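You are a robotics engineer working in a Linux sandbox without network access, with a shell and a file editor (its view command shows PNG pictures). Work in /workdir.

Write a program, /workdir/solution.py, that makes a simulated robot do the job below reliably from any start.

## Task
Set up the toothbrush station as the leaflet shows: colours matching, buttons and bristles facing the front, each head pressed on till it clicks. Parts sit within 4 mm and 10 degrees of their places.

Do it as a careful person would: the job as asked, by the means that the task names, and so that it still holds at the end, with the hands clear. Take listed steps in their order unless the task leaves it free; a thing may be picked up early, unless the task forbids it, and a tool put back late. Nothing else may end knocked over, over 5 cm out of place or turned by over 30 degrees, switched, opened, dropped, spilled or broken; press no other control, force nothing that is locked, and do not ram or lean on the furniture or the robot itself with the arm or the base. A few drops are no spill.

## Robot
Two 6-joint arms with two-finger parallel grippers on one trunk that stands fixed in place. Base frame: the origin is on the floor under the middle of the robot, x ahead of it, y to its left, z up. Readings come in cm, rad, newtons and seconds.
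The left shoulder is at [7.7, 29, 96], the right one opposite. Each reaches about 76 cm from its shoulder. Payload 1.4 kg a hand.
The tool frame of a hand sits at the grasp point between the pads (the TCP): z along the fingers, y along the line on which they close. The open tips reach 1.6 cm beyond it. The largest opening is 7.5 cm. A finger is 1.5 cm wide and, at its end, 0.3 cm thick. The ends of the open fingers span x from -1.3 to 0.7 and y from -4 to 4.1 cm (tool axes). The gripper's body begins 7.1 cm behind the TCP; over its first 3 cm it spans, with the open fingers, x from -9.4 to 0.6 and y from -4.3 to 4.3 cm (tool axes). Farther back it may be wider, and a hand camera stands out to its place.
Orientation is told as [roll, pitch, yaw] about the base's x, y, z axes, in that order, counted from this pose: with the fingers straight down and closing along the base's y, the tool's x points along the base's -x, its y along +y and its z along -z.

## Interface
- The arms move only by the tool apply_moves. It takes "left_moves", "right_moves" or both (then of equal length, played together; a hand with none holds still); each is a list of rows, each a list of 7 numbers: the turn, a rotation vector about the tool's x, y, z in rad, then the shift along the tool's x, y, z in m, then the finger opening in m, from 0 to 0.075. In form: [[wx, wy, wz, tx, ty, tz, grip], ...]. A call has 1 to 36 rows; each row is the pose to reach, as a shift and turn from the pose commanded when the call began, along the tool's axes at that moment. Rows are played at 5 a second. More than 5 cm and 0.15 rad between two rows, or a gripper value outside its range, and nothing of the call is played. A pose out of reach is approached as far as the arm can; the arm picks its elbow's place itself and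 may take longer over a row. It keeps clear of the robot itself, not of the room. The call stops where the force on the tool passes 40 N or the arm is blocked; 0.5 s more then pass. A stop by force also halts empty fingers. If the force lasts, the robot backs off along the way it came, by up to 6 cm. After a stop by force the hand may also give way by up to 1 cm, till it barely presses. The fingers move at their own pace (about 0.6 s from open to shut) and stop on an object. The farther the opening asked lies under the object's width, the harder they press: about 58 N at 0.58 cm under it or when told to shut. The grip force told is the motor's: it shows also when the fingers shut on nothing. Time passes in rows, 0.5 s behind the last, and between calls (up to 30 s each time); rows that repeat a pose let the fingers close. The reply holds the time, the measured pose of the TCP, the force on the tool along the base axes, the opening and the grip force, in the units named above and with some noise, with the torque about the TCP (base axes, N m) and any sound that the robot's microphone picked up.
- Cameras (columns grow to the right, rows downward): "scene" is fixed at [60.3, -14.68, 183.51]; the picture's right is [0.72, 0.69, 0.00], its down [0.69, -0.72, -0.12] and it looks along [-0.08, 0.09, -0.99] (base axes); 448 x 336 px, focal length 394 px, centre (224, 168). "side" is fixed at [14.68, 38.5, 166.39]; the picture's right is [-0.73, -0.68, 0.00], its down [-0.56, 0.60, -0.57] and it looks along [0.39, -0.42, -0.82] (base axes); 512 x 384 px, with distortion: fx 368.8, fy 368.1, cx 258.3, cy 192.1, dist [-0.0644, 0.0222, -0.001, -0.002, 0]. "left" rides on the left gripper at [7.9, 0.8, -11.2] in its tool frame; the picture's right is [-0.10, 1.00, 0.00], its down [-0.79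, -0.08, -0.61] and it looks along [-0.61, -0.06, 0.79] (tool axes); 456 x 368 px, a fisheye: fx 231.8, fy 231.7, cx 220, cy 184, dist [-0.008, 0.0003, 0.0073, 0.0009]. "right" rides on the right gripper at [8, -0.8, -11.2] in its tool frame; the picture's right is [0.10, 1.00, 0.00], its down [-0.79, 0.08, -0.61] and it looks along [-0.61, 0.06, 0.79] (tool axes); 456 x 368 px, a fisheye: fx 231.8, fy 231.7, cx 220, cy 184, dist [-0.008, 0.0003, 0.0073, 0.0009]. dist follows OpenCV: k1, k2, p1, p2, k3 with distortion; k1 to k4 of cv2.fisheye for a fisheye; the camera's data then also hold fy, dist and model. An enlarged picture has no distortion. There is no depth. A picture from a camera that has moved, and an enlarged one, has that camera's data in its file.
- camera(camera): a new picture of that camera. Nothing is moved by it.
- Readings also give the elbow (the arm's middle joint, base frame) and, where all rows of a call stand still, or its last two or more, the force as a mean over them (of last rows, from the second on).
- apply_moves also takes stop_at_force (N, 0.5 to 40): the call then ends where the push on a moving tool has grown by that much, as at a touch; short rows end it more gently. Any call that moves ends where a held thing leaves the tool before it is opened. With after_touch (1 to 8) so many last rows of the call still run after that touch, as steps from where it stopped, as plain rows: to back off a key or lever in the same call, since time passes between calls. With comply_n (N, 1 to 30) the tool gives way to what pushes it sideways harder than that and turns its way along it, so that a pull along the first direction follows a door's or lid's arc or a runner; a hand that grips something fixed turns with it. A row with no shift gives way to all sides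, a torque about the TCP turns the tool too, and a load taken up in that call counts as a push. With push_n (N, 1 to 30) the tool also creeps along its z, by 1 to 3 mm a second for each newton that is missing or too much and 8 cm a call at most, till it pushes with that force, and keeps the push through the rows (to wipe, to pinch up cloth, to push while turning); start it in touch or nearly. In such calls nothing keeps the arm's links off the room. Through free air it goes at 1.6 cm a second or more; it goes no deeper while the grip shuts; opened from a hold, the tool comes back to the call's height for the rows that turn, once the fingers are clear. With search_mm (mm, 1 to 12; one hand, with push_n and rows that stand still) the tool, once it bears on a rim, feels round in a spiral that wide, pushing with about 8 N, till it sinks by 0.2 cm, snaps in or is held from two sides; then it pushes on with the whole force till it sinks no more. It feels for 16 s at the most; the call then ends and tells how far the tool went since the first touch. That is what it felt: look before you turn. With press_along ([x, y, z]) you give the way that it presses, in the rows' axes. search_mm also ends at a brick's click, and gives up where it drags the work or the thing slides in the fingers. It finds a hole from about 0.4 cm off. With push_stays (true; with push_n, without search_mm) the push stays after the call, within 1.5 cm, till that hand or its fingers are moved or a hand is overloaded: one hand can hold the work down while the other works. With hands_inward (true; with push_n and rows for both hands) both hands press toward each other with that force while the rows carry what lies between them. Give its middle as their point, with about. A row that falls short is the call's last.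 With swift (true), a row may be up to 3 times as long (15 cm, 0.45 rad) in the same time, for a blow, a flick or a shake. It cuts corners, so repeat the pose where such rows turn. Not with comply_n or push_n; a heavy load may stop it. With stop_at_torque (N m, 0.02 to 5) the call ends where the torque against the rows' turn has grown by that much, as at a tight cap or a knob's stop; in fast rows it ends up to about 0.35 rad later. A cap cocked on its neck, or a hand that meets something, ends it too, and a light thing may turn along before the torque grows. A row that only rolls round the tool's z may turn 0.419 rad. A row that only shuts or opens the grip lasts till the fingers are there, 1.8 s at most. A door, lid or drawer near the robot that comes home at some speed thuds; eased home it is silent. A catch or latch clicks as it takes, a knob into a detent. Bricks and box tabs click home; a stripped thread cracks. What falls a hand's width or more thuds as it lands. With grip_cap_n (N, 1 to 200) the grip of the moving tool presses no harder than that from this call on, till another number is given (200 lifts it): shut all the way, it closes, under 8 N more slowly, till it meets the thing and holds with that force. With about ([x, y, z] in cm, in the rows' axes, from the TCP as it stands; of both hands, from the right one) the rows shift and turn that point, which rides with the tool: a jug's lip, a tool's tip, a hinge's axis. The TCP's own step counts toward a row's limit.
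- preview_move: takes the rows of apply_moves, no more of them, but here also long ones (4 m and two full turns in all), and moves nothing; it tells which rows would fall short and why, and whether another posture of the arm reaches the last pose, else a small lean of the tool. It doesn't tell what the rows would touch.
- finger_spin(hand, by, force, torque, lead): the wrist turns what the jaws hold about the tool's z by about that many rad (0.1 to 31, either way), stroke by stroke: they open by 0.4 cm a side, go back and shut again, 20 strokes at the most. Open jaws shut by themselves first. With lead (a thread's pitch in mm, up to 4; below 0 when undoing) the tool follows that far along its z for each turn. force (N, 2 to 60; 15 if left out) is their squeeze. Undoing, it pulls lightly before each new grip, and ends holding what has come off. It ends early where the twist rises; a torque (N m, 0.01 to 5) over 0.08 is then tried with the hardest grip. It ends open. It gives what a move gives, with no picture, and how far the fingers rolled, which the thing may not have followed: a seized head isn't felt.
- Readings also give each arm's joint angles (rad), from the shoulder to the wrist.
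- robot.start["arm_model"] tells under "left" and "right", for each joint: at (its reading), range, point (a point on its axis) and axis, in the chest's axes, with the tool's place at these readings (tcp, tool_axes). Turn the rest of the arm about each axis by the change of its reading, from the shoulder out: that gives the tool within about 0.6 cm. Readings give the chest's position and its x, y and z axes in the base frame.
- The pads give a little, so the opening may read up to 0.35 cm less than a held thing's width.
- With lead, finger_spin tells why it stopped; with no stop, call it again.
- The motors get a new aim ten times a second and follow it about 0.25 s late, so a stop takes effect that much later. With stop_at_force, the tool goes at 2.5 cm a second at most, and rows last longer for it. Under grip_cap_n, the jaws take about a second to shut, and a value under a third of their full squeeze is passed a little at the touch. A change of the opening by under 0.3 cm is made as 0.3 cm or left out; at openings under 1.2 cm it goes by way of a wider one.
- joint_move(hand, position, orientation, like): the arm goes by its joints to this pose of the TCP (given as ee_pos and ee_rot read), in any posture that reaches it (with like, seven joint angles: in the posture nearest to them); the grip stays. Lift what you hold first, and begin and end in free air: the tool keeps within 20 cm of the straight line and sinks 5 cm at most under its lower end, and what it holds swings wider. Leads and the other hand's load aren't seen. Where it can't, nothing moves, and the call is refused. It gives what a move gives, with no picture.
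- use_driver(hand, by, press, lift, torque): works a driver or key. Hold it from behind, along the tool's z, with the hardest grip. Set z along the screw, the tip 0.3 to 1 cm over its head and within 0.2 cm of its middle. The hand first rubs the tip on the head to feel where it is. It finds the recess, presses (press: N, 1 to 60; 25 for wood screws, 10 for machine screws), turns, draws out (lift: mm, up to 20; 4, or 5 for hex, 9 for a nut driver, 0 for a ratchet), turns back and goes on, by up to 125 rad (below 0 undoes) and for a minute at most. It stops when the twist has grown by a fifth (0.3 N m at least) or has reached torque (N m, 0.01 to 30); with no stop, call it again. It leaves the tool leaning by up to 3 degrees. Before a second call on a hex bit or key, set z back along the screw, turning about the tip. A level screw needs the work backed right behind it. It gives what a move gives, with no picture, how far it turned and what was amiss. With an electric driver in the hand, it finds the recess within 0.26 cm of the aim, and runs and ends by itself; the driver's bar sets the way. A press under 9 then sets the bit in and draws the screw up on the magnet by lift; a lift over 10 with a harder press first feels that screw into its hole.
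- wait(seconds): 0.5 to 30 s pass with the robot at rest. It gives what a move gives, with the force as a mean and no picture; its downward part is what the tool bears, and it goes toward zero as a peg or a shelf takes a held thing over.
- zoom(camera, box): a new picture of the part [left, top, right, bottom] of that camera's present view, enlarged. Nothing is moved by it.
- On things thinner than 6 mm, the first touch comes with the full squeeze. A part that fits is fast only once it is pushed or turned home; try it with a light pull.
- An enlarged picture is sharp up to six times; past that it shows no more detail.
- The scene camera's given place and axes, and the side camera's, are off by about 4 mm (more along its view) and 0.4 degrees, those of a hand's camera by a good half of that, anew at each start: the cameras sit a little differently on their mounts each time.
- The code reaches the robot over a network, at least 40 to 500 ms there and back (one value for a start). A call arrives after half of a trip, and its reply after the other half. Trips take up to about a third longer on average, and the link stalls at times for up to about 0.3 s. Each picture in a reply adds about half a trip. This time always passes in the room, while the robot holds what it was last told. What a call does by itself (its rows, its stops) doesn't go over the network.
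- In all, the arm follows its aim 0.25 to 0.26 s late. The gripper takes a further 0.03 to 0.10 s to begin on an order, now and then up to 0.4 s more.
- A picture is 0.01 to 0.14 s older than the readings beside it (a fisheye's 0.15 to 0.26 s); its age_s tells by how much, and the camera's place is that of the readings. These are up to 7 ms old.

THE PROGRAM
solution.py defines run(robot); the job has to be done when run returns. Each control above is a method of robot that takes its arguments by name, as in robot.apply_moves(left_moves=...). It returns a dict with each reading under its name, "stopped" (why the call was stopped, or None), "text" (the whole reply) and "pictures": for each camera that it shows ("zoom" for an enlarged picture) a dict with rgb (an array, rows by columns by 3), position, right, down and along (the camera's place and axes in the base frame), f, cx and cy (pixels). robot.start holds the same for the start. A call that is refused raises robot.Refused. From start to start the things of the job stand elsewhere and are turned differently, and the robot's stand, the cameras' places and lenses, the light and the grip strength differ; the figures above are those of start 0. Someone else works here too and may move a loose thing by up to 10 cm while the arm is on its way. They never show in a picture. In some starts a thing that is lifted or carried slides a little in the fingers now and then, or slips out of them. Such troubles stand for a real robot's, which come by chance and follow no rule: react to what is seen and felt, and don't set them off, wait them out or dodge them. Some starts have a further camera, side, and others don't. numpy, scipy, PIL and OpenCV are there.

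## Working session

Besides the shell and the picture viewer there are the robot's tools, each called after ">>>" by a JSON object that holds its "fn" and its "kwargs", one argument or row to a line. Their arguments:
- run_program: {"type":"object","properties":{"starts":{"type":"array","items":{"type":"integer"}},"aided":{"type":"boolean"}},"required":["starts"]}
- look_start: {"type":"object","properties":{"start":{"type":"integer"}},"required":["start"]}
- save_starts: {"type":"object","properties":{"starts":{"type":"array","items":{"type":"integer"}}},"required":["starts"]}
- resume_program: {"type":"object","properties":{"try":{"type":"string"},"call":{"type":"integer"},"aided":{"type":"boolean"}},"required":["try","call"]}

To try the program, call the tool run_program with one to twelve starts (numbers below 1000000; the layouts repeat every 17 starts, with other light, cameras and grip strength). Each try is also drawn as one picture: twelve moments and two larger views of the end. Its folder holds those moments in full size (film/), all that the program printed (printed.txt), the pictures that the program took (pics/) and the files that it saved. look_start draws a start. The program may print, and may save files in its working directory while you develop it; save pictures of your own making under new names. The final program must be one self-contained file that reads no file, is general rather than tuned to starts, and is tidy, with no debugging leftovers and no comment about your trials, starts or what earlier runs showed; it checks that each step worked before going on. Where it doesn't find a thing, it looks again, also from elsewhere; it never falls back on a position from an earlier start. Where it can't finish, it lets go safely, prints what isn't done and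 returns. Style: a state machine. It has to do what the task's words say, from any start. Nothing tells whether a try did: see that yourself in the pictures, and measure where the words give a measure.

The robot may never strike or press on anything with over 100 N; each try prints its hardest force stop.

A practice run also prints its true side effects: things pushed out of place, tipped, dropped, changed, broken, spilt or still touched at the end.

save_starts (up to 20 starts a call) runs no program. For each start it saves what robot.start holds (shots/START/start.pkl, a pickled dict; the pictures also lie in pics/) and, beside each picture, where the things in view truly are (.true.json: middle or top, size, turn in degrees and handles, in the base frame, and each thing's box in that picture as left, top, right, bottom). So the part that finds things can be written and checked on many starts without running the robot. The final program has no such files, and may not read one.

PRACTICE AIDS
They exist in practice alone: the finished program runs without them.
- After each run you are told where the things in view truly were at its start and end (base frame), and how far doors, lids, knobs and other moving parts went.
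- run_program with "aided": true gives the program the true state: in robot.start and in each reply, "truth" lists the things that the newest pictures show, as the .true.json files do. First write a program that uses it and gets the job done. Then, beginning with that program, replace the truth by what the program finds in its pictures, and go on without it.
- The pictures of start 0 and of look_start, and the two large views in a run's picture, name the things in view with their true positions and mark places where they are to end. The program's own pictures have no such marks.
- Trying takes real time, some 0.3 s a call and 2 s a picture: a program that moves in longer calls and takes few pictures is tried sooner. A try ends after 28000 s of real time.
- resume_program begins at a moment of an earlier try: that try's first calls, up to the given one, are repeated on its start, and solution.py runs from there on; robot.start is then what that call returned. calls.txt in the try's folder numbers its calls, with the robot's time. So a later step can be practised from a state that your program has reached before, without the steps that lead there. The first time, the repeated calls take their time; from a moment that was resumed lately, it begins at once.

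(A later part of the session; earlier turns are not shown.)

```bash
cd /workdir && cat src/p4*.py src/p5*.py
```

```text
# ---------------------------------------------------------------------- arms

JOINTS = [0, 1, 3, 4, 5, 6]
LINK_MASSES = np.array([0.0, 1.4, 1.0, 0.45, 0.35, 0.7])
FRICTION_LAG = np.radians([0.04, 0.22, 0.02, 0.66, 0.38, 0.38])
STIR = np.radians([0.02, 0.02, 0.03, 0.05, 0.05, 0.08])
OPEN = 7.5

# What the readings may be off by: the arm's foot, the joints' zeros, their sag per N m, the
# camera's mount, play in the joints, and a rest that changes slowly with the posture.
FOOT, ZEROS, SAG, MOUNT, PLAY, REST = (slice(k, k + 6) for k in range(0, 36, 6))
ARM_SPREAD = np.r_[0.7, 0.4, 0.4, np.radians([0.5, 1.3, 0.4]),
                   np.radians([0.4, 0.8, 1.3, 2.0, 2.0, 2.5]),
                   np.radians([0.01, 0.08, 0.15, 0.25, 0.35, 0.8]),
                   0.22, 0.22, 0.3, np.radians([0.3, 0.3, 0.3]),
                   np.radians([0.04, 0.03, 0.03, 0.05, 0.09, 0.09]),
                   0.08, 0.08, 0.08, np.radians([0.12, 0.12, 0.12])]


# A finger in the tool's axes: at each z, the x of its slanted edge and its thickness.
FINGER = np.array([(1.45, -0.9, 0.3), (0.8, -1.4, 0.5), (0, -2.0, 0.7), (-1, -2.75, 0.95),
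                   (-2, -3.5, 1.2), (-3.2, -4.9, 1.5), (-4.6, -6.7, 1.8), (-6.1, -9.4, 2.1)])
FINGER_BALLS = np.array([(x, thick / 2, z, thick / 2) for z, back, thick in FINGER for x in
                         np.linspace(back + thick / 2, 0.7 - thick / 2, int(3.7 - back / 3))])
PALM_BALLS = np.array([(x, y, -7.7, 1.4) for x in (-8.2, -6.3, -4.4, -2.5, -0.6) for y in (-3, -1, 1, 3)]
                      + [(-4.4, 0, z, 3.2) for z in (-10.5, -13, -15.5, -18)] + [(-8.3, 0, -10.3, 1.9)])
STALK_BALLS = np.array([(x, 0, -12, 0.7) for x in (-0.5, 1, 2.5, 4, 5.5, 7)] + [(8.5, 0, -12, 1.65)])
FINGERS = slice(0, 2 * len(FINGER_BALLS))


def tool_pose(reply, side):
    spin = Rotation.from_euler("xyz", reply[side + "_ee_rot"]).as_matrix()
    return Pose(reply[side + "_ee_pos"], spin @ FINGERS_DOWN)


class Arm:
    """One arm: its kinematics as read, their estimated errors, and its latest readings."""

    def __init__(self, start, side):
        model, chest = start["arm_model"][side], np.array(start["chest position"])
        self.side, self.sign = side, 1 if side == "left" else -1
        self.q0 = np.array(model["at"])[JOINTS]
        self.limits = np.array(model["range"])[JOINTS]
        self.points = np.array(model["point"])[JOINTS] + chest
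        self.axes = unit(np.array(model["axis"])[JOINTS])
        self.tool0 = Pose(model["tcp"] + chest,
                          Rotation.from_matrix(np.array(model["tool_axes"]).T).as_matrix())
        self.square_up()
        self.lens = start["pictures"][side]
        self.gains = white_balance(self.lens["rgb"])
        self.mount = tool_pose(start, side).inverse() @ camera_pose(self.lens)
        self.errors = np.zeros(len(ARM_SPREAD))
        self.errors[SAG] = np.radians([0, 0.04, 0.05, 0.3, 0.9, 0.3])
        self.q, self.grip = self.q0, OPEN
        self.read(start)
        self.anchor()

    def anchor(self):
        """Notes that the command lies where the arm is, as at the start and after a stop."""
        self.told, self.trend, self.bias = self.q, np.zeros(6), np.zeros(6)

    def square_up(self):
        """Restates the model with the wrist straight and its axes exactly square to each other."""
        straight = np.r_[self.q0[:4], np.pi / 2, self.q0[5]]
        (self.tool0, points, axes), self.q0 = self.chain(straight), straight
        axes[1:4] = unit(square_to(axes[1], axes[0]))
        axes[4] = unit(square_to(axes[4], axes[1]))
        axes[5] = unit(square_to(square_to(axes[5], axes[1]), axes[4]))
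        points[4:] = points[4] + dot(points[5] - points[4], axes[4]) * axes[4]
        self.points, self.axes = points[0] + square_to(points - points[0], axes[1]), axes

    def read(self, reply):
        """Takes in a reply's readings and returns how far each joint has moved."""
        q = self.solve(tool_pose(reply, self.side))
        moved, self.q = q - self.q, q
        self.opening = reply[self.side + "_opening"]
        self.force = np.array(reply.get(self.side + "_mean force", reply[self.side + "_force"]))
        return moved

    def chain(self, q):
        """The tool's pose, and each joint's point and axis, for ideal joints at q."""
        turns = turn(along(q - self.q0, self.axes))
        R, p = np.eye(3), np.zeros(3)
        points, axes = np.empty((2,) + q.shape + (3,))
        for i in range(6):
            points[..., i, :], axes[..., i, :] = R @ self.points[i] + p, R @ self.axes[i]
            R = R @ turns[..., i, :, :]
            p = points[..., i, :] - R @ self.points[i]
        return Pose(p, R) @ self.tool0, points, axes

    def solve(self, tool):
        """The ideal joint angles for a tool pose, elbow up. Beyond reach the elbow is straight."""
        (foot, shoulder, elbow, wrist, centre, _), axes = self.points, self.axes
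        moved = tool @ self.tool0.inverse()
        target = moved.out(centre) - foot
        swivel = angle_about(axes[0], centre - foot, target)
        back = turn(along(-swivel, axes[0]))
        R, hinge = back @ moved.R, axes[1]
        aside = np.arcsin(np.clip(dot(R @ axes[5], cross(axes[4], axes[5])), -1, 1))
        pitch = angle_about(hinge, axes[5], R @ axes[5])
        pitched = turn(along(pitch, hinge))
        roll = angle_about(R @ axes[5], pitched @ axes[4], R @ axes[4])
        span = turned(back, target) + foot - pitched @ (centre - wrist) - shoulder
        upper, fore = elbow - shoulder, wrist - elbow
        cos = (dot(span, span) - upper @ upper - fore @ fore) / (2 * norm(upper) * norm(fore))
        bend = np.arccos(np.clip(cos, -1, 1)) - angle_about(hinge, upper, fore)
        lift = angle_about(hinge, upper + turn(along(bend, hinge)) @ fore, span)
        q = self.q0 + np.stack([swivel, lift, bend, pitch - lift - bend, aside, roll], -1)
        return (q + np.pi) % (2 * np.pi) - np.pi

    def weights(self, q):
        """Roughly the torque (N m) that the arm's own weight puts on each joint."""
        tool, points, axes = self.chain(q)
        ends = np.concatenate([points[..., 1:, :], tool.p[..., None, :]], -2)
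        middles = points + np.array([0.5, 0.5, 0.5, 1, 0.2, 0.55])[:, None] * (ends - points)
        borne = np.triu(np.ones((6, 6))) * LINK_MASSES
        moment = borne @ middles - borne.sum(1)[:, None] * points
        return 0.098 * dot(axes, cross(moment, -EZ))

    def bent(self, q):
        return self.errors[ZEROS] + self.errors[PLAY] + self.errors[SAG] * self.weights(q)

    def foot(self):
        origin = Pose(self.points[0])
        return origin.nudged(self.errors[FOOT]) @ origin.inverse()

    def frames(self, q):
        """Where the tool and the joints truly are when the joints read q."""
        tool, points, _ = self.chain(q + self.bent(q))
        foot = self.foot()
        return (foot @ tool).nudged(self.errors[REST]), foot.out(points)

    def hand(self):
        return self.frames(self.q)[0]

    def hand_rates(self):
        """How the true tool pose changes with each error."""
        tool, points, axes = self.chain(self.q + self.bent(self.q))
        J = np.vstack([cross(axes, tool.p - points).T, axes.T])
        return np.hstack([lever(self.points[0], tool.p), J, J * self.weights(self.q),
                          np.zeros((6, 6)), J, np.eye(6)])

    def eye_in_hand(self):
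        return self.mount.nudged(self.errors[MOUNT])

    def joints_for(self, hand):
        """The readings at which the tool truly has this pose."""
        q = self.solve(self.foot().inverse() @ hand.nudged(-self.errors[REST]))
        return q - self.bent(q - self.bent(q))

    def leeway(self, q):
        """How far (rad) a posture is from the joints' ends and from a straight elbow."""
        ends = np.minimum(q - self.limits[:, 0], self.limits[:, 1] - q).min(-1)
        return np.minimum(ends, q[..., 2] - 0.42)

    def gripper_balls(self, opening):
        """The gripper as balls (x, y, z, radius) in the tool's axes; the last is the camera."""
        finger = FINGER_BALLS + (0, opening / 2, 0, 0)
        return np.vstack([finger, finger * (1, -1, 1, 1), PALM_BALLS,
                          STALK_BALLS + (0, self.mount.p[1], 0, 0)])

    @staticmethod
    def link_balls(joints):
        """The links as balls, from the shoulder to the wrist's motor: centres and radii."""
        foot, shoulder, elbow, wrist, centre, _ = np.moveaxis(joints, -2, 0)
        outward = unit(cross(cross(EZ, centre - foot), wrist - centre))
        centres = ([shoulder + k / 6 * (elbow - shoulder) for k in range(6)]
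                   + [elbow + k / 7 * (wrist - elbow) for k in range(8)] + [centre + 6.3 * outward])
        return np.stack(centres, -2), np.r_[[4.2] * 6, 5, 4.2, [3.6] * 5, 4.2, 4.1]

    def balls(self):
        """The whole arm as it stands: centres and radii."""
        (hand, joints), gripper = self.frames(self.q), self.gripper_balls(self.opening)
        centres, radii = self.link_balls(joints)
        return np.vstack([hand.out(gripper[:, :3]), centres]), np.r_[gripper[:, 3], radii]

    def hides(self, points, eye, margin=0.1):
        """Which points lie behind this arm, as the eye sees them."""
        centres, radii = self.balls()
        bulky = (radii > 0.65) & (norm(centres - eye) > 4)
        centres, way = centres[bulky] - eye, unit(points - eye)
        depth = way @ centres.T
        hidden = ((dot(centres, centres) - depth ** 2 < (radii[bulky] + 0.4) ** 2) & (depth > 0)
                  & (depth < norm(points - eye)[:, None])).any(1)
        hand = self.hand()
        way, eye = (points - eye) @ hand.R, hand.into(eye)
        for side in (-1, 1):
            normals = np.array([EX, EZ, [-0.8, 0, 0.6], -EZ, -side * EY, [0, side, 0.24]])
            limits = np.array([0.7, 1.6, 1.6, 7.1, -self.opening / 2, self.opening / 2 + 0.7])
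            rate = way @ normals.T
            t = (limits + margin - normals @ eye) / np.where(abs(rate) < 1e-9, 1e-9, rate)
            hidden |= np.where(rate < 0, t, 0).max(1) < np.where(rate >= 0, t, 1.03).min(1)
        return hidden

    def window(self, points):
        """The box in the fisheye picture whose enlargement shows these points."""
        at = (self.hand() @ self.eye_in_hand()).into(points)
        flat = np.clip(at[:, :2] / np.maximum(at[:, 2:], 1.0), (-1.2, -1.1), (1.2, 0.8))
        middle = (flat.min(0) + flat.max(0)) / 2
        half = np.maximum(np.ptp(flat, axis=0) / 2, 0.6 * max(np.ptp(flat, axis=0).max() / 2, 0.25))
        corners = middle + half * np.array([[(-1, -1), (-1, 1)], [(1, -1), (1, 1)]])
        radius = np.maximum(norm(corners), 1e-6)
        bent = along(self.lens["f"] * np.arctan(radius) / radius, corners) + (self.lens["cx"], self.lens["cy"])
        box = [bent[0, :, 0].max(), bent[:, 0, 1].max(), bent[1, :, 0].min(), bent[:, 1, 1].min()]
        return [int(round(v)) for v in np.clip(box, 0, self.lens["rgb"].shape[1::-1] * 2)]

# --------------------------------------------------------------------- world

class Body:
    """A rigid thing, placed relative to a parent: the table, a hand or another thing."""

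    def __init__(self, name, kind, shape, colour=None):
        self.name, self.kind, self.shape, self.colour = name, kind, shape, colour
        self.middle = LENGTH.get(kind, 0) / 2 * EZ
        self.parent, self.local, self.sure = None, Pose(), False
        self.solids = [part for part in shape if part.solid]
        self.skin = np.vstack([np.zeros((0, 3))] + [part.skin() for part in self.solids])

    def bounds(self, pose):
        corners = pose.out(np.vstack([part.corners for part in self.solids]))
        return corners.min(0), corners.max(0)

    def flip(self):
        return Pose(2 * self.middle, turn(np.pi * EX))

    def lookalikes(self):
        """Changes of its pose that leave its outline much the same."""
        spins = [Pose(R=yawed(a)) for a in (range(0, 360, 45) if self.kind in FACED else [0])]
        return spins + [self.flip() @ spin for spin in spins if not self.sure and self.kind in FACED + ("beaker",)]

    def nudge(self, twist):
        about = Pose(self.middle)
        self.local = (self.local @ about).nudged(twist) @ about.inverse()


def spread(shift, degrees, axes=np.eye(3)):
    """A pose's covariance from its standard deviations along the given axes."""
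    root = lever(np.zeros(3), np.zeros(3), axes) * np.r_[np.ones(3) * shift,
                                                         np.ones(3) * np.radians(degrees)]
    return root @ root.T


class World:
    """One Kalman filter over both arms' errors and the poses of all things."""

    def __init__(self, arms):
        self.arms, self.bodies, self.slots = arms, {}, {}
        self.cov = np.zeros((0, 0))
        self.rng = np.random.default_rng(0)
        for side in arms:
            self.reset(side, np.diag(ARM_SPREAD ** 2))

    def reset(self, name, cov):
        if name not in self.slots:
            self.slots[name] = slice(len(self.cov), len(self.cov) + len(cov))
            self.cov = np.pad(self.cov, (0, len(cov)))
        slot = self.slots[name]
        self.cov[slot] = self.cov[:, slot] = 0
        self.cov[slot, slot] = cov

    def loosen(self, name, cov):
        self.cov[self.slots[name], self.slots[name]] += cov

    def put(self, body, parent, local, cov):
        body.parent, body.local = parent, local
        self.bodies[body.name] = body
        self.reset(body.name, cov)

    def hand_over(self, name, parent):
        """Ties a thing to another parent, where it is and with all that is known about it."""
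        body, point = self.bodies[name], self.middle(name)
        A = lever(point, point, self.pose(parent).R).T @ (self.rates(name, point) - self.rates(parent, point))
        body.parent, body.local = parent, self.pose(parent).inverse() @ self.pose(name)
        slot, shared = self.slots[name], A @ self.cov
        self.cov[slot], self.cov[:, slot] = shared, shared.T
        self.cov[slot, slot] = shared @ A.T

    def forget(self, name):
        for child in [body for body in self.bodies.values() if body.parent == name]:
            self.forget(child.name)
        self.bodies.pop(name, None)

    def arm_moved(self, arm, moved):
        keep = np.ones(len(ARM_SPREAD))
        keep[PLAY] = np.exp(-np.maximum(abs(moved) - 0.001, 0) / 0.004)
        keep[REST] = np.exp(-(norm(moved) / 1.0) ** 1.5)
        slot = self.slots[arm.side]
        arm.errors *= keep
        self.cov[slot] *= keep[:, None]
        self.cov[:, slot] *= keep
        self.cov[slot, slot] += np.diag((1 - keep ** 2) * ARM_SPREAD ** 2)

    def pose(self, name):
        if name is None:
            return Pose()
        if name in self.arms:
            return self.arms[name].hand()
        return self.pose(self.bodies[name].parent) @ self.bodies[name].local

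    def middle(self, name):
        return self.pose(name).out(self.bodies[name].middle)

    def eye(self, arm):
        return arm.hand() @ arm.eye_in_hand()

    def parts(self):
        return [body for body in self.bodies.values() if body.kind in LENGTH]

    def rates(self, name, point):
        """How a thing's twist about a point changes with the state."""
        if name in self.arms:
            found = np.zeros((6, len(self.cov)))
            found[:, self.slots[name]] = lever(self.pose(name).p, point) @ self.arms[name].hand_rates()
            return found
        if name is None:
            return np.zeros((6, len(self.cov)))
        parent = self.bodies[name].parent
        found = self.rates(parent, point)
        found[:, self.slots[name]] += lever(self.middle(name), point, self.pose(parent).R)
        return found

    def seen_rates(self, name, arm):
        """How a thing's twist about its middle, as a hand's camera sees it, changes with the state."""
        point = self.middle(name)
        found = self.rates(name, point) - self.rates(arm.side, point)
        found[:, self.slots[arm.side]][:, MOUNT] -= lever(self.eye(arm).p, point, arm.hand().R)
        return found

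    def doubt(self, name, other, point):
        """The largest standard deviation (cm) of a point of one thing relative to another."""
        A = (self.rates(name, point) - self.rates(other, point))[:3]
        return float(np.sqrt(np.linalg.eigvalsh(A @ self.cov @ A.T)[-1]))

    def turn_doubt(self, name):
        """The standard deviations (degrees) of a thing's turn about its own axes."""
        A = self.pose(name).R.T @ self.rates(name, self.middle(name))[3:]
        return np.degrees(np.sqrt(np.diag(A @ self.cov @ A.T)))

    def apply(self, step):
        for side, arm in self.arms.items():
            arm.errors += step[self.slots[side]]
        for name, body in self.bodies.items():
            body.nudge(step[self.slots[name]])

    def update(self, model, information, pull, floor=0.0):
        """An iterated Kalman step. model() gives the offset from the measurement and its rates;
        the measurement's cost is offset.information.offset / 2 - pull.offset."""
        total = np.zeros(len(self.cov))
        for _ in range(4):
            offset, A = model()
            PA = self.cov @ A.T
            blend = np.linalg.inv(np.eye(len(A)) + information @ (A @ PA + floor))
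            step = PA @ blend @ (pull - information @ (offset - A @ total)) - total
            self.apply(step)
            total += step
            if abs(A @ step).max() < 0.02:
                break
        self.cov -= PA @ blend @ information @ PA.T
        self.cov = (self.cov + self.cov.T) / 2

    def visible_edges(self, picture, body, pose):
        """The edges of a thing at this pose that nothing known hides, and how many it has in all."""
        eye = picture.eye.p
        own_eye = pose.into(eye)
        step = np.clip(6 * norm(own_eye - body.middle) / picture.f, 0.12, 1.0)
        parts = []
        for part in body.shape:
            edges = part.edges(own_eye, step)
            for other in body.shape if part.solid else ():
                if other.solid and len(edges):
                    edges = edges[~other.hides(edges.place, own_eye, -0.04)]
            parts.append(edges)
        edges = Edges.join(parts).placed(pose)
        whole = len(edges)
        edges = edges[picture.shows(edges.place)]
        arms = [] if body.kind == "fingers" else None
        return edges[~self.hidden(edges.place, eye, [body.name], arms)], whole

    def hidden(self, points, eye, but, arms=None):
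        """Which points lie behind an arm or a known thing, as the eye sees them."""
        hidden = np.zeros(len(points), bool)
        if not len(points):
            return hidden
        for arm in self.arms.values() if arms is None else arms:
            hidden |= arm.hides(points, eye)
        way = unit(points - eye)
        for other in self.bodies.values():
            if other.name not in but and other.kind != "leaflet":
                pose = self.pose(other.name)
                for part in other.solids:
                    if norm(square_to(pose.out(part.centre) - eye, way)).min() < part.size + 0.1:
                        hidden |= part.hides(pose.into(points), pose.into(eye), 0.1)
        return hidden

    def search(self, picture, edges, middle, prior):
        """The twist, within the prior, that best lays the edges over their colours."""
        edges = edges[self.rng.permutation(len(edges))[:120]]
        at, normal, _ = picture.across(edges)
        J = np.stack([(picture.project(edges.place + 1e-3 * (e[:3] + cross(e[3:], edges.place - middle)))
                       - at) / 1e-3 for e in np.eye(6)], 2)
        root = np.linalg.cholesky(prior + 1e-12 * np.eye(6))
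        J = np.float32(J @ root)
        mean, shape = np.zeros(6), 1.3 * np.eye(6)
        radius = norm(at - at.mean(0)).mean()
        for _ in range(7):
            scatter = np.sqrt(((np.einsum("nd,ndk->nk", normal, J) @ shape) ** 2).sum(1).mean())
            if scatter < 1.2:
                break
            blur = np.clip(0.25 * scatter, 1.0, max(0.2 * radius, 2.0))
            tried = mean + self.rng.normal(size=(900, 6)) @ shape.T
            where = at + (np.float32(tried) @ J.reshape(-1, 6).T).reshape(len(tried), -1, 2)
            score = 0.5 * ramp(picture.edge_distance(where, normal), 2 * blur + 0.5, 0).sum(1)
            score -= 0.002 * len(edges) * (tried ** 2).sum(1)
            for colour in set(edges.colour) - {"any"}:
                image, k = cv2.GaussianBlur(picture.match(colour), (0, 0), blur), edges.colour == colour
                gap = (blur + 1) * normal[k]
                score += (picture.sample(image, where[:, k] - gap)
                          - picture.sample(image, where[:, k] + gap)).sum(1)
            best = tried[np.argsort(-score)[:30]]
            mean = best[:10].mean(0)
            shape = np.linalg.cholesky(1.4 * np.cov(best.T) + 1e-6 * np.eye(6))
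        return root @ mean

    def match(self, picture, body, pose, prior):
        """Fits a thing's edges to a picture, beginning at a pose with a prior covariance."""
        about = Pose(body.middle)
        first = now = pose @ about
        edges, whole = self.visible_edges(picture, body, pose)
        if len(edges) < 12:
            return Match()
        variances, axes = np.linalg.eigh(prior[3:, 3:])
        shrink = np.eye(6)
        shrink[3:, 3:] = axes * np.minimum(1, 0.4 / np.sqrt(variances)) @ axes.T
        prior = shrink @ prior @ shrink.T
        now = now.nudged(self.search(picture, edges, now.p, prior))
        stiffness = np.zeros((7, 7))
        stiffness[:6, :6], stiffness[6, 6] = np.linalg.inv(prior + 1e-12 * np.eye(6)), 1 / 0.3 ** 2
        for reach in (6, 4, 3, 2):
            edges, whole = self.visible_edges(picture, body, now @ about.inverse())
            if len(edges) < 12:
                return Match()
            offset, sharp, fits, blended, rate = picture.find_edges(edges, reach)
            J = np.c_[rate, cross(edges.place - now.p, rate), np.ones(len(rate))]
            noise = np.hypot(0.5, 0.02 * norm(rate))
            drift, x = np.r_[first.to(now), 0], np.zeros(7)
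            for gate in (3 * reach, 1.5 * reach, reach, 0.7 * reach):
                miss = offset - J @ x
                weight = np.maximum(1 - (miss / (gate * np.maximum(noise, 1))) ** 2, 0) ** 2
                weight *= sharp * (0.2 + 0.8 * fits)
                JW = J.T * weight / noise ** 2 * min(1, 60 / len(edges))
                x = np.linalg.solve(JW @ J + stiffness, JW @ offset - stiffness @ drift)
            now = now.nudged(x[:6])
        information, pull = JW @ J, JW @ (offset - J[:, :6] @ x[:6])
        grow = information[:6, 6] / (information[6, 6] + stiffness[6, 6])
        good = (sharp * fits > 0.3) & (abs(offset - J @ x) < 2 * noise)
        drift = first.to(now)
        return Match(now, information[:6, :6] - np.outer(grow, information[6, :6]), pull[:6] - grow * pull[6],
                     edges[good | ~blended], good[good | ~blended], whole, np.sqrt(drift @ stiffness[:6, :6] @ drift))

    def floor(self, arm, name):
        """The covariance that is left when a thing has been seen well."""
        way = self.middle(name) - self.eye(arm).p
        floor = spread(0.008 + 0.0003 * norm(way), 0.3 if self.bodies[name].kind in LENGTH else 0.06)
        floor[:3, :3] += (0.008 if self.bodies[name].kind == "ring" else 0.002) ** 2 * np.outer(way, way)
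        return floor

    def measure(self, picture, arm, name, jump=None):
        """Refines a known thing from a picture; the match tells whether it was there. If it fits
        badly, it is also sought as far off as jump, a covariance in its parent's axes, allows."""
        body, pose, picture.eye = self.bodies[name], self.pose(name), self.eye(arm)
        A = self.seen_rates(name, arm)
        prior = A @ self.cov @ A.T + self.floor(arm, name)
        found = self.match(picture, body, pose, prior)
        vague = not body.sure or (body.kind in FACED and self.turn_doubt(name)[2] > 15)
        if jump is None and vague and body.kind in LENGTH:
            return found
        if jump is not None and (found.quality < 0.85 or vague):
            axes = lever(pose.p, pose.p, self.pose(body.parent).R)
            changes = [Pose()] + (body.lookalikes() if vague or not (found.ok or body.parent in self.arms) else [Pose()])
            others = [self.match(picture, body, pose @ change, prior + axes @ jump @ axes.T) for change in changes]
            best = int(np.argmax([other.merit - 1e6 * (not other.ok) for other in others]))
            if others[best].ok and others[best].merit > found.merit + (1 if vague else 4 + 0.25 * len(found.edges)):
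                found, body.local = others[best], body.local @ changes[best]
                self.loosen(name, jump)
        if found.ok:
            self.absorb(picture, arm, name, found)
        return found

    def absorb(self, picture, arm, name, found):
        seen, about = picture.eye.inverse() @ found.middle, Pose(self.bodies[name].middle)

        def model():
            return (self.eye(arm) @ seen).to(self.pose(name) @ about), self.seen_rates(name, arm)
        self.update(model, found.information, found.pull, self.floor(arm, name))
        picture.eye = self.eye(arm)


class Match:
    """How a thing's edges fitted a picture."""

    def __init__(self, middle=None, information=None, pull=None, edges=(), good=(), whole=1, surprise=0.0):
        self.middle, self.information, self.pull = middle, information, pull
        self.edges, self.good, self.surprise = edges, good, surprise
        count = int(np.sum(good))
        self.quality, self.merit = count / max(len(edges), 1), 2 * count - len(edges)
        self.ok = count >= 12 and self.quality >= 0.58 and surprise < 7
        self.clear = self.ok and count >= 24 and self.quality >= 0.68
        self.absent = len(edges) >= max(25, 0.3 * whole) and self.quality < 0.35
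```

```bash
cd /workdir && cat src/p6*.py src/p7*.py
```

```text
# ------------------------------------------------------------------ planning

ROBOT_BODY = Block([-60, -50, 0], [17, 50, 93])
SIDE_ROOM = 56.0
FAR = 3.0

# For each kind of part: the heights on its axis where it may be held, the best of them, how far
# beyond the TCP its axis then lies, and by how much the fingers open to take it.
HOLDS = {"handle": ((4.3, 5.4, 6.5, 7.5, 8.7, 9.9), 7.0, 0.3, 2.0),
         "ring": ((0.5,), 0.5, 1.0, 2.0),
         "head": ((1.5, 2.0, 2.4), 1.8, 0.6, 2.2),
         "timer": ((2.5, 4.3, 6.0, 7.4), 6.5, 0.2, 2.0),
         "beaker": ((3.0, 4.4, 5.8, 7.0), 5.8, 0.0, 1.9)}
PITCHES = np.arange(-150, 151, 5)
YAWS = np.arange(-180, 180, 10)
BACK_OFF = 4.5
RELEASE = 1.2
LIFT = 3.2


def shape_distance(body, points):
    return np.min([part.distance(points) for part in body.solids], 0)


class Grasps:
    """The ways to hold a part: poses of the hand in the part's axes, by hold and by yaw."""

    def __init__(self, body, arm):
        heights, best, depth, spare = HOLDS[body.kind]
        self.width, self.opening = WIDTH[body.kind], WIDTH[body.kind] + spare
        style, height, pitch, yaw = combinations(range(3), heights, PITCHES, YAWS)
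        R, cos, sin = aim(pitch, yaw), np.cos(np.radians(pitch)), np.sin(np.radians(pitch))
        # Style 0 holds it deep in the pads. The others use the very tips, which then stay clear
        # of what it rests on: 1 if it lies, 2 if it is a ring that stands.
        overlap = min(0.8, self.width / 2 - 0.32)
        depth = np.choose(style, [depth, 1.6 + (np.maximum(0.9 * cos, -0.7 * cos) - overlap)
                                  / np.maximum(abs(sin), 0.1), 1.25])
        if body.kind == "ring":
            height = np.where(style == 2, 0.18, -0.1) + (1.6 - depth) * abs(cos) + np.maximum(0.7 * sin, -0.9 * sin)
            height = np.where(style == 1, best, height)
        self.hands = Pose(along(height, EZ) - along(depth, R[..., 2]), R)
        fits = np.choose(style, [True, (abs(sin) > 0.7) & (self.width < 3), (cos > 0.4) & (body.kind == "ring")])
        self.cost = np.where(fits, (0.15 * (height - best)) ** 2 + ramp(abs(pitch), 55, 150)
                             + 0.1 * (pitch < 0) + 0.4 * (style > 0), np.inf)
        shut, wide = arm.gripper_balls(self.width), arm.gripper_balls(self.width + RELEASE)
        shut[FINGERS.stop:, 3] += 0.6
        for balls, back in ((shut, 0), (wide, 1), (wide, 2)):
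            live = np.flatnonzero(np.isfinite(self.cost))
            points = self.hands[live].out(balls[:, :3] - back * EZ)
            self.cost[live[(shape_distance(body, points) - balls[:, 3]).min(1) < -0.03]] = np.inf


class Planner:
    """Finds postures and paths that keep the arms clear of everything known."""

    def __init__(self, world):
        self.world, self.grasps = world, {}
        self.rng = np.random.default_rng(0)

    def other(self, arm):
        return self.world.arms["right" if arm.side == "left" else "left"]

    def load(self, arm):
        return next((b for b in self.world.bodies.values() if b.parent == arm.side), None)

    def room_gaps(self, centres, radii, skip=()):
        """How far each ball is from the table and the things on it, up to FAR."""
        world = self.world
        gaps = np.minimum(centres[..., 2] - world.pose("table").p[2], SIDE_ROOM - abs(centres[..., 1]))
        gaps, radii = np.minimum(gaps - radii, FAR), np.broadcast_to(radii, gaps.shape)
        for body in world.bodies.values():
            if body.name in skip or body.parent in world.arms or not body.solids:
                continue
            pose = world.pose(body.name)
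            low, high = (corner + FAR * k for corner, k in zip(body.bounds(pose), (-1, 1)))
            close = np.nonzero((centres[..., 2] - radii < high[2]) & (centres[..., 1] - radii < high[1])
                               & (centres[..., 1] + radii > low[1]) & (centres[..., 0] + radii > low[0]))
            points, sizes, found = pose.into(centres[close]), radii[close], gaps[close]
            for part in body.solids if len(points) else ():
                near = np.flatnonzero(norm(points - part.centre) < part.size + sizes + found)
                found[near] = np.minimum(found[near], part.distance(points[near]) - sizes[near])
            gaps[close] = found
        return gaps

    def room(self, arm, q, opening, skip=(), passing=False):
        """For each posture: the room that the arm has, as a share of what it should have.
        On the way it should have more, and its load and the other arm count as well."""
        hands, joints = arm.frames(q)
        balls, (links, link_radii) = arm.gripper_balls(opening), arm.link_balls(joints)
        if passing and self.load(arm):
            skin = self.load(arm).local.out(self.load(arm).skin)
            balls = np.vstack([np.c_[skin, np.zeros(len(skin))], balls])
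        centres = np.concatenate([links[:, 7:], hands.out(balls[:, :3])], 1)
        radii = np.r_[link_radii[7:], balls[:, 3]]
        wish = np.interp(radii, (0.15, 1.0, 4.0), (1.5, 1.8, 2.8) if passing else (0.5, 1.2, 2.5))
        gaps = np.minimum(self.room_gaps(centres, radii, skip), ROBOT_BODY.distance(centres) - radii)
        ends = np.stack([centres[:, -1], hands.p], 1)
        room = np.minimum((gaps / wish).min(1), norm(ends[:, :, None] - links[:, None, :13]).min((1, 2)) - 7)
        if passing:
            theirs, their_radii = self.other(arm).balls()
            mine, bulky = (radii > 1.3) | (radii < 0.2), (their_radii > 1.3) | (their_radii < 0.2)
            apart = norm(centres[:, mine, None] - theirs[bulky]) - radii[mine, None] - their_radii[bulky]
            room = np.minimum(room, apart.min((1, 2)) / 4 - 0.25)
        return room

    # ---- paths

    def route(self, arm, goal, opening):
        """The corners of a clear path in joint space from where the arm is to a posture."""
        ends = np.array([arm.q, goal])
        first, last = self.room(arm, ends, opening, passing=True)
        if last < 0:
            return None
        for corners in self.detours(arm, ends):
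            path = between(corners, 0.03)
            tools = arm.chain(path)[0]
            way = np.r_[0, np.cumsum(norm(np.diff(tools.p, axis=0)))]
            least = np.minimum(first + 0.06 * way, last + 0.06 * (way[-1] - way)) - 0.08
            if (self.room(arm, path, opening, passing=True) > np.minimum(least, 0.9)).all():
                return corners[1:]
        return None

    def detours(self, arm, ends):
        """Paths between two postures: the straight one, then ones by ever wider ways round."""
        yield ends
        hands = arm.frames(ends)[0]
        for size in (3, 5, 8, 12, 18, 25):
            rises = [size * EZ, size * (EZ - 0.6 * EX), size * (0.7 * EZ - 0.7 * hands.axis)]
            rises += list(size * (0.6 * EZ + 0.6 * self.rng.normal(size=(8, 2, 3))))
            for rise in rises:
                vias = arm.joints_for(hands.shifted(rise))
                vias = vias[arm.leeway(vias) > 0]
                for chosen in [vias[k:k + 1] for k in range(len(vias))] + [vias] * (len(vias) == 2):
                    yield np.vstack([ends[0], chosen, ends[1]])
        for _ in range(60):
            vias = ends + self.rng.normal(size=(2, 6)) * 0.25 - (0, 0.35, 0, 0, 0, 0)
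            if arm.leeway(vias).min() > 0:
                yield np.vstack([ends[0], vias, ends[1]])

    # ---- views

    def vantages(self, arm, points, distance, cost_of_way, but, lowest):
        """Postures from which the arm's camera sees these points, the best first, with the hand
        and its camera above the height lowest. cost_of_way judges the way the camera looks."""
        target = points.mean(0)
        pitch, yaw, aside, scale = combinations(np.arange(-10, 101, 11), np.arange(-96, 97, 12),
                                                (-0.45, 0, 0.45), (0.8, 1, 1.3, 1.7))
        R = aim(pitch, yaw)
        way = turned(R, unit(np.c_[0 * aside - 0.25, aside, 0 * aside + 0.97]))
        eyes = target - along(distance * scale, way)
        hands = Pose(eyes - R @ arm.mount.p, R)
        q = arm.joints_for(hands)
        allowed = (arm.leeway(q) > 0.08) & (np.minimum(eyes[:, 2], hands.p[:, 2]) > lowest)
        cost = np.where(allowed, cost_of_way(way) + abs(np.log(scale)) + 0.4 * abs(aside)
                        + 0.08 * norm(q - arm.q), np.inf)
        order = np.argsort(cost)[:np.isfinite(cost).sum()]
        for batch in np.split(order, range(60, len(order), 60)) if len(order) else ():
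            for i in batch[self.room(arm, q[batch], arm.grip, passing=True) > 1]:
                if self.world.hidden(points, eyes[i], but, [self.other(arm)]).mean() < 0.25:
                    yield q[i]

    # ---- grasps

    def stance_cost(self, arm, body, hands, opening, lift=LIFT):
        """What it costs to take or leave a part with the hand at each of these poses: to go
        between there and above it with the part, and between there and behind it without."""
        width = WIDTH[body.kind]
        stations = [(0 * EZ, 0, opening), (lift * EZ, 0, width), (0 * EZ, BACK_OFF, opening),
                    (0 * EZ, BACK_OFF / 3, opening), (lift / 2 * EZ, 0, width)]
        cost = 3 * hands.R[:, 2, 1] ** 2 + np.where(hands.axis[:, 2] > 0.2, np.inf, 0)
        cost[(arm.leeway(arm.solve(hands)) < -0.1) | (abs(hands.R[:, 2, 1]) > 0.6)] = np.inf
        postures = np.zeros((len(stations), len(cost), 6))
        for k, (rise, back, _) in enumerate(stations):
            live = np.flatnonzero(np.isfinite(cost))
            postures[k, live] = arm.joints_for(hands[live].shifted(rise - back * hands.axis[live]))
            leeway = arm.leeway(postures[k, live])
            cost[live] += np.where(leeway > 0.04, 0.3 * ramp(leeway, 0.5, 0) ** 2, np.inf)
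        for k, (_, _, apart) in enumerate(stations):
            live = np.flatnonzero(np.isfinite(cost))
            room = self.room(arm, postures[k, live], apart, [body.name]) if len(live) else live
            cost[live] += np.where(room > 0.25, ramp(room, 1.1, 0) ** 2, np.inf)
        return cost

    def ways_to_hold(self, body, arm):
        if (body.kind, arm.side) not in self.grasps:
            self.grasps[body.kind, arm.side] = Grasps(body, arm)
        return self.grasps[body.kind, arm.side]

    def grasp_costs(self, arm, body, pose, taking, lift=LIFT):
        """The cost of each way to hold a part at this pose, by hold and by yaw."""
        grasps = self.ways_to_hold(body, arm)
        cost, live = grasps.cost / 2, np.flatnonzero(np.isfinite(grasps.cost))
        cost[live] += self.stance_cost(arm, body, pose @ grasps.hands[live],
                                       grasps.opening if taking else grasps.width + RELEASE, lift)
        return cost.reshape(-1, len(YAWS))

    def staging_costs(self, arm, body, stages, costs, taking):
        """For each of some poses of a part: the cheapest way to hold it there, with its cost."""
        grasps, costs = self.ways_to_hold(body, arm), costs.flatten()
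        live, balls = np.flatnonzero(np.isfinite(costs)), arm.gripper_balls(grasps.opening)
        hands = stages[0] @ grasps.hands[live]
        lowest = (hands.out(balls[:, :3])[..., 2] - balls[:, 3]).min(1) - stages[0].out(body.skin)[:, 2].min()
        costs[live] += np.where((hands.axis[:, 2] < -0.3) & (lowest > 0.15), 6 * hands.R[:, 2, 1] ** 2, np.inf)
        jumbled = costs + self.rng.uniform(0, 0.7, len(costs))
        best = np.argsort(jumbled)[:min(14, np.isfinite(costs).sum())]
        found = np.full((len(stages.p), len(best) + 1), np.inf)
        if len(best):
            stage, way = combinations(range(len(stages.p)), best)
            found[:, :-1] = (costs[way] + self.stance_cost(
                arm, body, stages[stage] @ grasps.hands[way],
                grasps.opening if taking else grasps.width + RELEASE)).reshape(len(found), -1)
        return found.min(1), np.r_[best, 0][found.argmin(1)]

    @staticmethod
    def attitudes(body, grasp):
        """The ways a part may be put down from a grasp: standing, and lying under the hand."""
        side = unit(cross(EZ, grasp.R[:, 1]))
        up = -side * np.sign(side @ grasp.axis + 1e-6)
        return ([np.eye(3)] * (body.kind != "handle")
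                + [np.array([EZ, cross(up, EZ), up])] * (body.kind != "ring"))

    def stages(self, body, attitude, spots, count):
        """Free poses for a part in this attitude, turned any way, on some of these spots."""
        poses = Pose(spots[self.rng.integers(len(spots), size=4 * count)],
                     yawed(self.rng.uniform(0, 360, 4 * count)) @ attitude)
        lowest = (body.skin @ attitude[2]).min()
        poses = poses.shifted(-square_to(poses.R @ body.middle, EZ) - lowest * EZ)
        skin = poses.out(body.skin)
        floor, skin[..., 2] = skin[..., 2].min(1), np.maximum(skin[..., 2], skin[..., 2].min(1)[:, None] + 1)
        board = self.world.pose("board")
        inside = (abs(board.into(skin)[..., :2]) < np.array(BOARD_HALF) - 0.7).all((1, 2))
        free = self.room_gaps(skin, 0, [body.name]).min(1) > 0.95
        return poses[np.flatnonzero(free & (inside | (floor < board.p[2] - 0.5)))[:count]]

    def transfer(self, body, goal, turn_cost, spots, lift, aside=False):
        """The next move that brings a part toward a goal: an arm, the hand's pose in the part's
        axes, and where to put it down on the way (None: at the goal, unless it is to go aside).
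        turn_cost says what it costs, by YAWS, to leave it turned at the goal. None if there is
        no such move."""
        arms, pose = list(self.world.arms.values()), self.world.pose(body.name)
        take = [self.grasp_costs(arm, body, pose, True) for arm in arms]
        leave = [self.grasp_costs(arm, body, goal, False, lift) for arm in arms]
        leave = [np.min([np.roll(costs, -yaw // 10, 1) + extra for yaw, extra in zip(YAWS, turn_cost)], 0)
                 for costs in leave]
        options = [(np.inf if aside else (a + b).min(), arm, (a + b).argmin(), None)
                   for arm, a, b in zip(arms, take, leave)]
        if min(option[0] for option in options) > 2.5:
            for arm, costs in zip(arms, take):
                options += self.staged_options(arm, body, costs, leave, spots)
        cost, arm, way, stage = min(options, key=lambda option: option[0])
        return (arm, self.ways_to_hold(body, arm).hands[way], stage) if cost < np.inf else None

    def staged_options(self, arm, body, take, leave, spots):
        """Moves that put a part down, standing or lying, where a hand can take it to the goal."""
        if not np.isfinite(take.min()):
            return []
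        options = []
        for attitude in self.attitudes(body, self.ways_to_hold(body, arm).hands[take.argmin()]):
            stages = self.stages(body, attitude, spots, 250)
            if not len(stages.p):
                continue
            first, way = self.staging_costs(arm, body, stages, take, False)
            order = np.argsort(first)[:min(150, np.isfinite(first).sum())]
            for helper, costs in zip(self.world.arms.values(), leave) if len(order) else ():
                total = 1.5 + first[order] + self.staging_costs(helper, body, stages[order], costs, True)[0]
                best = order[total.argmin()]
                options.append((total.min(), arm, way[best], stages[best]))
        return options

    def resting_place(self, arm, body, spots):
        """A free pose in which the arm can put down the part that it holds, or None."""
        grasp = body.local.inverse()
        stages = Pose.join([self.stages(body, attitude, spots, 300) for attitude in self.attitudes(body, grasp)])
        for gap in (0, 0.5, 1.0, 2.0):
            cost = self.stance_cost(arm, body, stages.shifted(gap * EZ) @ grasp, WIDTH[body.kind] + RELEASE)
            cost += 0.02 * norm(stages.p - arm.hand().p) + (stages.axis[:, 2] < 0.5)
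            if np.isfinite(cost).any():
                return stages[cost.argmin()]
        return None

# ----------------------------------------------------------------------- rig

# How far a thing may be from where it is thought to be: in the fingers, and elsewhere.
SLIP = spread([0.5, 0.03, 0.5], [2, 8, 2])
SHIFT = spread(0.5, 7)


class Setback(Exception):
    """A step has not gone as planned."""


class Rig:
    """The robot's two arms and cameras, with the world as it is known."""

    def __init__(self, robot):
        self.robot = robot
        self.arms = {side: Arm(robot.start, side) for side in ("left", "right")}
        self.world = World(self.arms)
        self.planner = Planner(self.world)

    # ---- moving

    def send(self, arm, rows, **how):
        rows = np.c_[turn_of(rows.R), rows.p / 100, np.full(len(rows.p), arm.grip / 100)]
        try:
            reply = self.robot.apply_moves(**{arm.side + "_moves": rows.round(6).tolist()}, **how)
        except self.robot.Refused as refusal:
            raise Setback("a move of the %s arm was refused: %s" % (arm.side, refusal)) from None
        self.world.arm_moved(arm, arm.read(reply))
        if reply["stopped"]:
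            arm.anchor()
            raise Setback(reply["stopped"])
        return reply

    def play(self, arm, postures, free=True, **how):
        """Moves through joint postures, one a row, leading each joint by its friction's lag.
        What a free move falls short by is made up for in the next ones."""
        aims, before = [], arm.q
        for step in np.diff(np.vstack([arm.q, postures]), axis=0):
            arm.trend = np.clip(arm.trend + step / STIR, -1, 1)
            aims.append(arm.trend * FRICTION_LAG + arm.bias)
        aims = postures + np.array(aims)
        reply = self.send(arm, arm.chain(arm.told)[0].inverse() @ arm.chain(aims)[0], **how)
        arm.told, short = aims[-1], postures[-1] - arm.q
        if free and abs(short).max() > 0.08:
            arm.anchor()
            raise Setback("the %s arm did not get where it was sent" % arm.side)
        if free:
            arm.bias += short * (0.4 + 0.5 * ramp(norm(arm.q - before), 0.05, 0.5))
        return reply

    def stay(self, arm, rows=2, **how):
        return self.send(arm, Pose(np.zeros((rows, 3))), **how)

    def set_grip(self, arm, opening, force=200):
        arm.grip = opening
        self.stay(arm, grip_cap_n=force)

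    def follow(self, arm, corners, pace=3.5, **how):
        """Goes by straight lines in joint space through postures, at up to pace cm a row."""
        path = between(np.vstack([arm.q, corners]), 0.02)
        tools = arm.chain(path)[0]
        steps = tools[:-1].to(tools[1:])
        size = np.maximum(norm(steps[:, :3]) / pace, norm(steps[:, 3:]) / min(0.11, 0.04 * pace))
        way = np.r_[0, np.cumsum(size + 1e-9)]
        count = int(way[-1]) + 2
        marks = np.r_[(np.arange(1, count) - 0.5) / (count - 1), 1, 1] * way[-1]
        postures = np.array([np.interp(marks, way, joint) for joint in path.T]).T
        for rows in np.array_split(postures, len(postures) // 34 + 1):
            self.play(arm, rows, **how)

    def glide(self, arm, hand, pace=1.0, **how):
        """Moves the hand on a straight line to a pose."""
        self.follow(arm, arm.joints_for(line(arm.hand(), hand, 1.0)), pace, **how)

    def settle(self, arm, hand, within, tries):
        """Closes the gap that friction leaves between the hand and a pose."""
        for _ in range(tries):
            miss = arm.hand().to(hand)
            if norm(miss[:3]) < within and norm(miss[3:]) < within / 8:
                break
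            self.play(arm, np.tile(arm.joints_for(hand), (2, 1)))

    def travel(self, arm, q, grip=None):
        """Goes to a posture by a clear path, with the other arm out of the way if need be."""
        opening = max(arm.opening, grip or 0)
        route = self.planner.route(arm, q, opening)
        other = self.planner.other(arm)
        if route is None and norm(other.q - self.parking(other)) > 0.1:
            way = self.planner.route(other, self.parking(other), other.opening)
            if way is not None:
                self.follow(other, way)
                route = self.planner.route(arm, q, opening)
        if route is None:
            raise Setback("there is no clear path for the %s arm" % arm.side)
        load, arm.grip = self.planner.load(arm), arm.grip if grip is None else grip
        self.follow(arm, route, 2.5 if load else 3.5)
        if load:
            self.world.loosen(load.name, spread([0.06, 0.01, 0.06], [0.2, 0.8, 0.2]))

    @staticmethod
    def parking(arm):
        return arm.solve(Pose([28, arm.sign * 42, 105], aim(20, arm.sign * 25)))

    def park(self, arm):
        if norm(arm.q - self.parking(arm)) > 0.1:
            self.travel(arm, self.parking(arm))

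    # ---- looking

    def view(self, arm, points, distance, cost_of_way, but=(), lowest=0.0):
        """Brings a camera to where it sees these points. False if there is no such place."""
        for q in itertools.islice(self.planner.vantages(arm, points, distance, cost_of_way, but, lowest), 4):
            route = self.planner.route(arm, q, arm.opening)
            if route is not None:
                self.follow(arm, route)
                return True
        return False

    def look(self, arm, points):
        """An enlarged picture of these points from a hand's camera."""
        data = self.robot.zoom(camera=arm.side, box=arm.window(points))["pictures"]["zoom"]
        picture = Picture(data, arm.gains)
        q = arm.solve(picture.eye @ arm.mount.inverse())
        self.world.arm_moved(arm, q - arm.q)
        arm.q, picture.eye = q, self.world.eye(arm)
        return picture

    def see(self, arm, names, margin=1.0, points=None):
        """Pictures some things, or these points of them, and measures them. Returns their matches."""
        world = self.world
        if points is None:
            points = np.vstack([world.pose(name).out(world.bodies[name].skin) for name in names])
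        margin += min(2.5 * world.doubt(names[0], arm.side, points.mean(0)), 3)
        return self.measure(arm, self.look(arm, star(points[:, None], margin).reshape(-1, 3)), names)

    def measure(self, arm, picture, names):
        """Refines all that a picture shows. A part that is missing from it is no longer sure."""
        world, matches = self.world, {}
        bodies = [world.bodies["station"], world.bodies["board"]]
        for body in bodies + sorted(world.parts(), key=lambda part: part.name not in names):
            jump = None if body.name not in names else SLIP if body.parent in self.arms else SHIFT
            matches[body.name] = world.measure(picture, arm, body.name, jump)
            if matches[body.name].absent and body.kind in LENGTH and body.parent not in self.arms:
                body.sure = False
        return [matches[name] for name in names]
```

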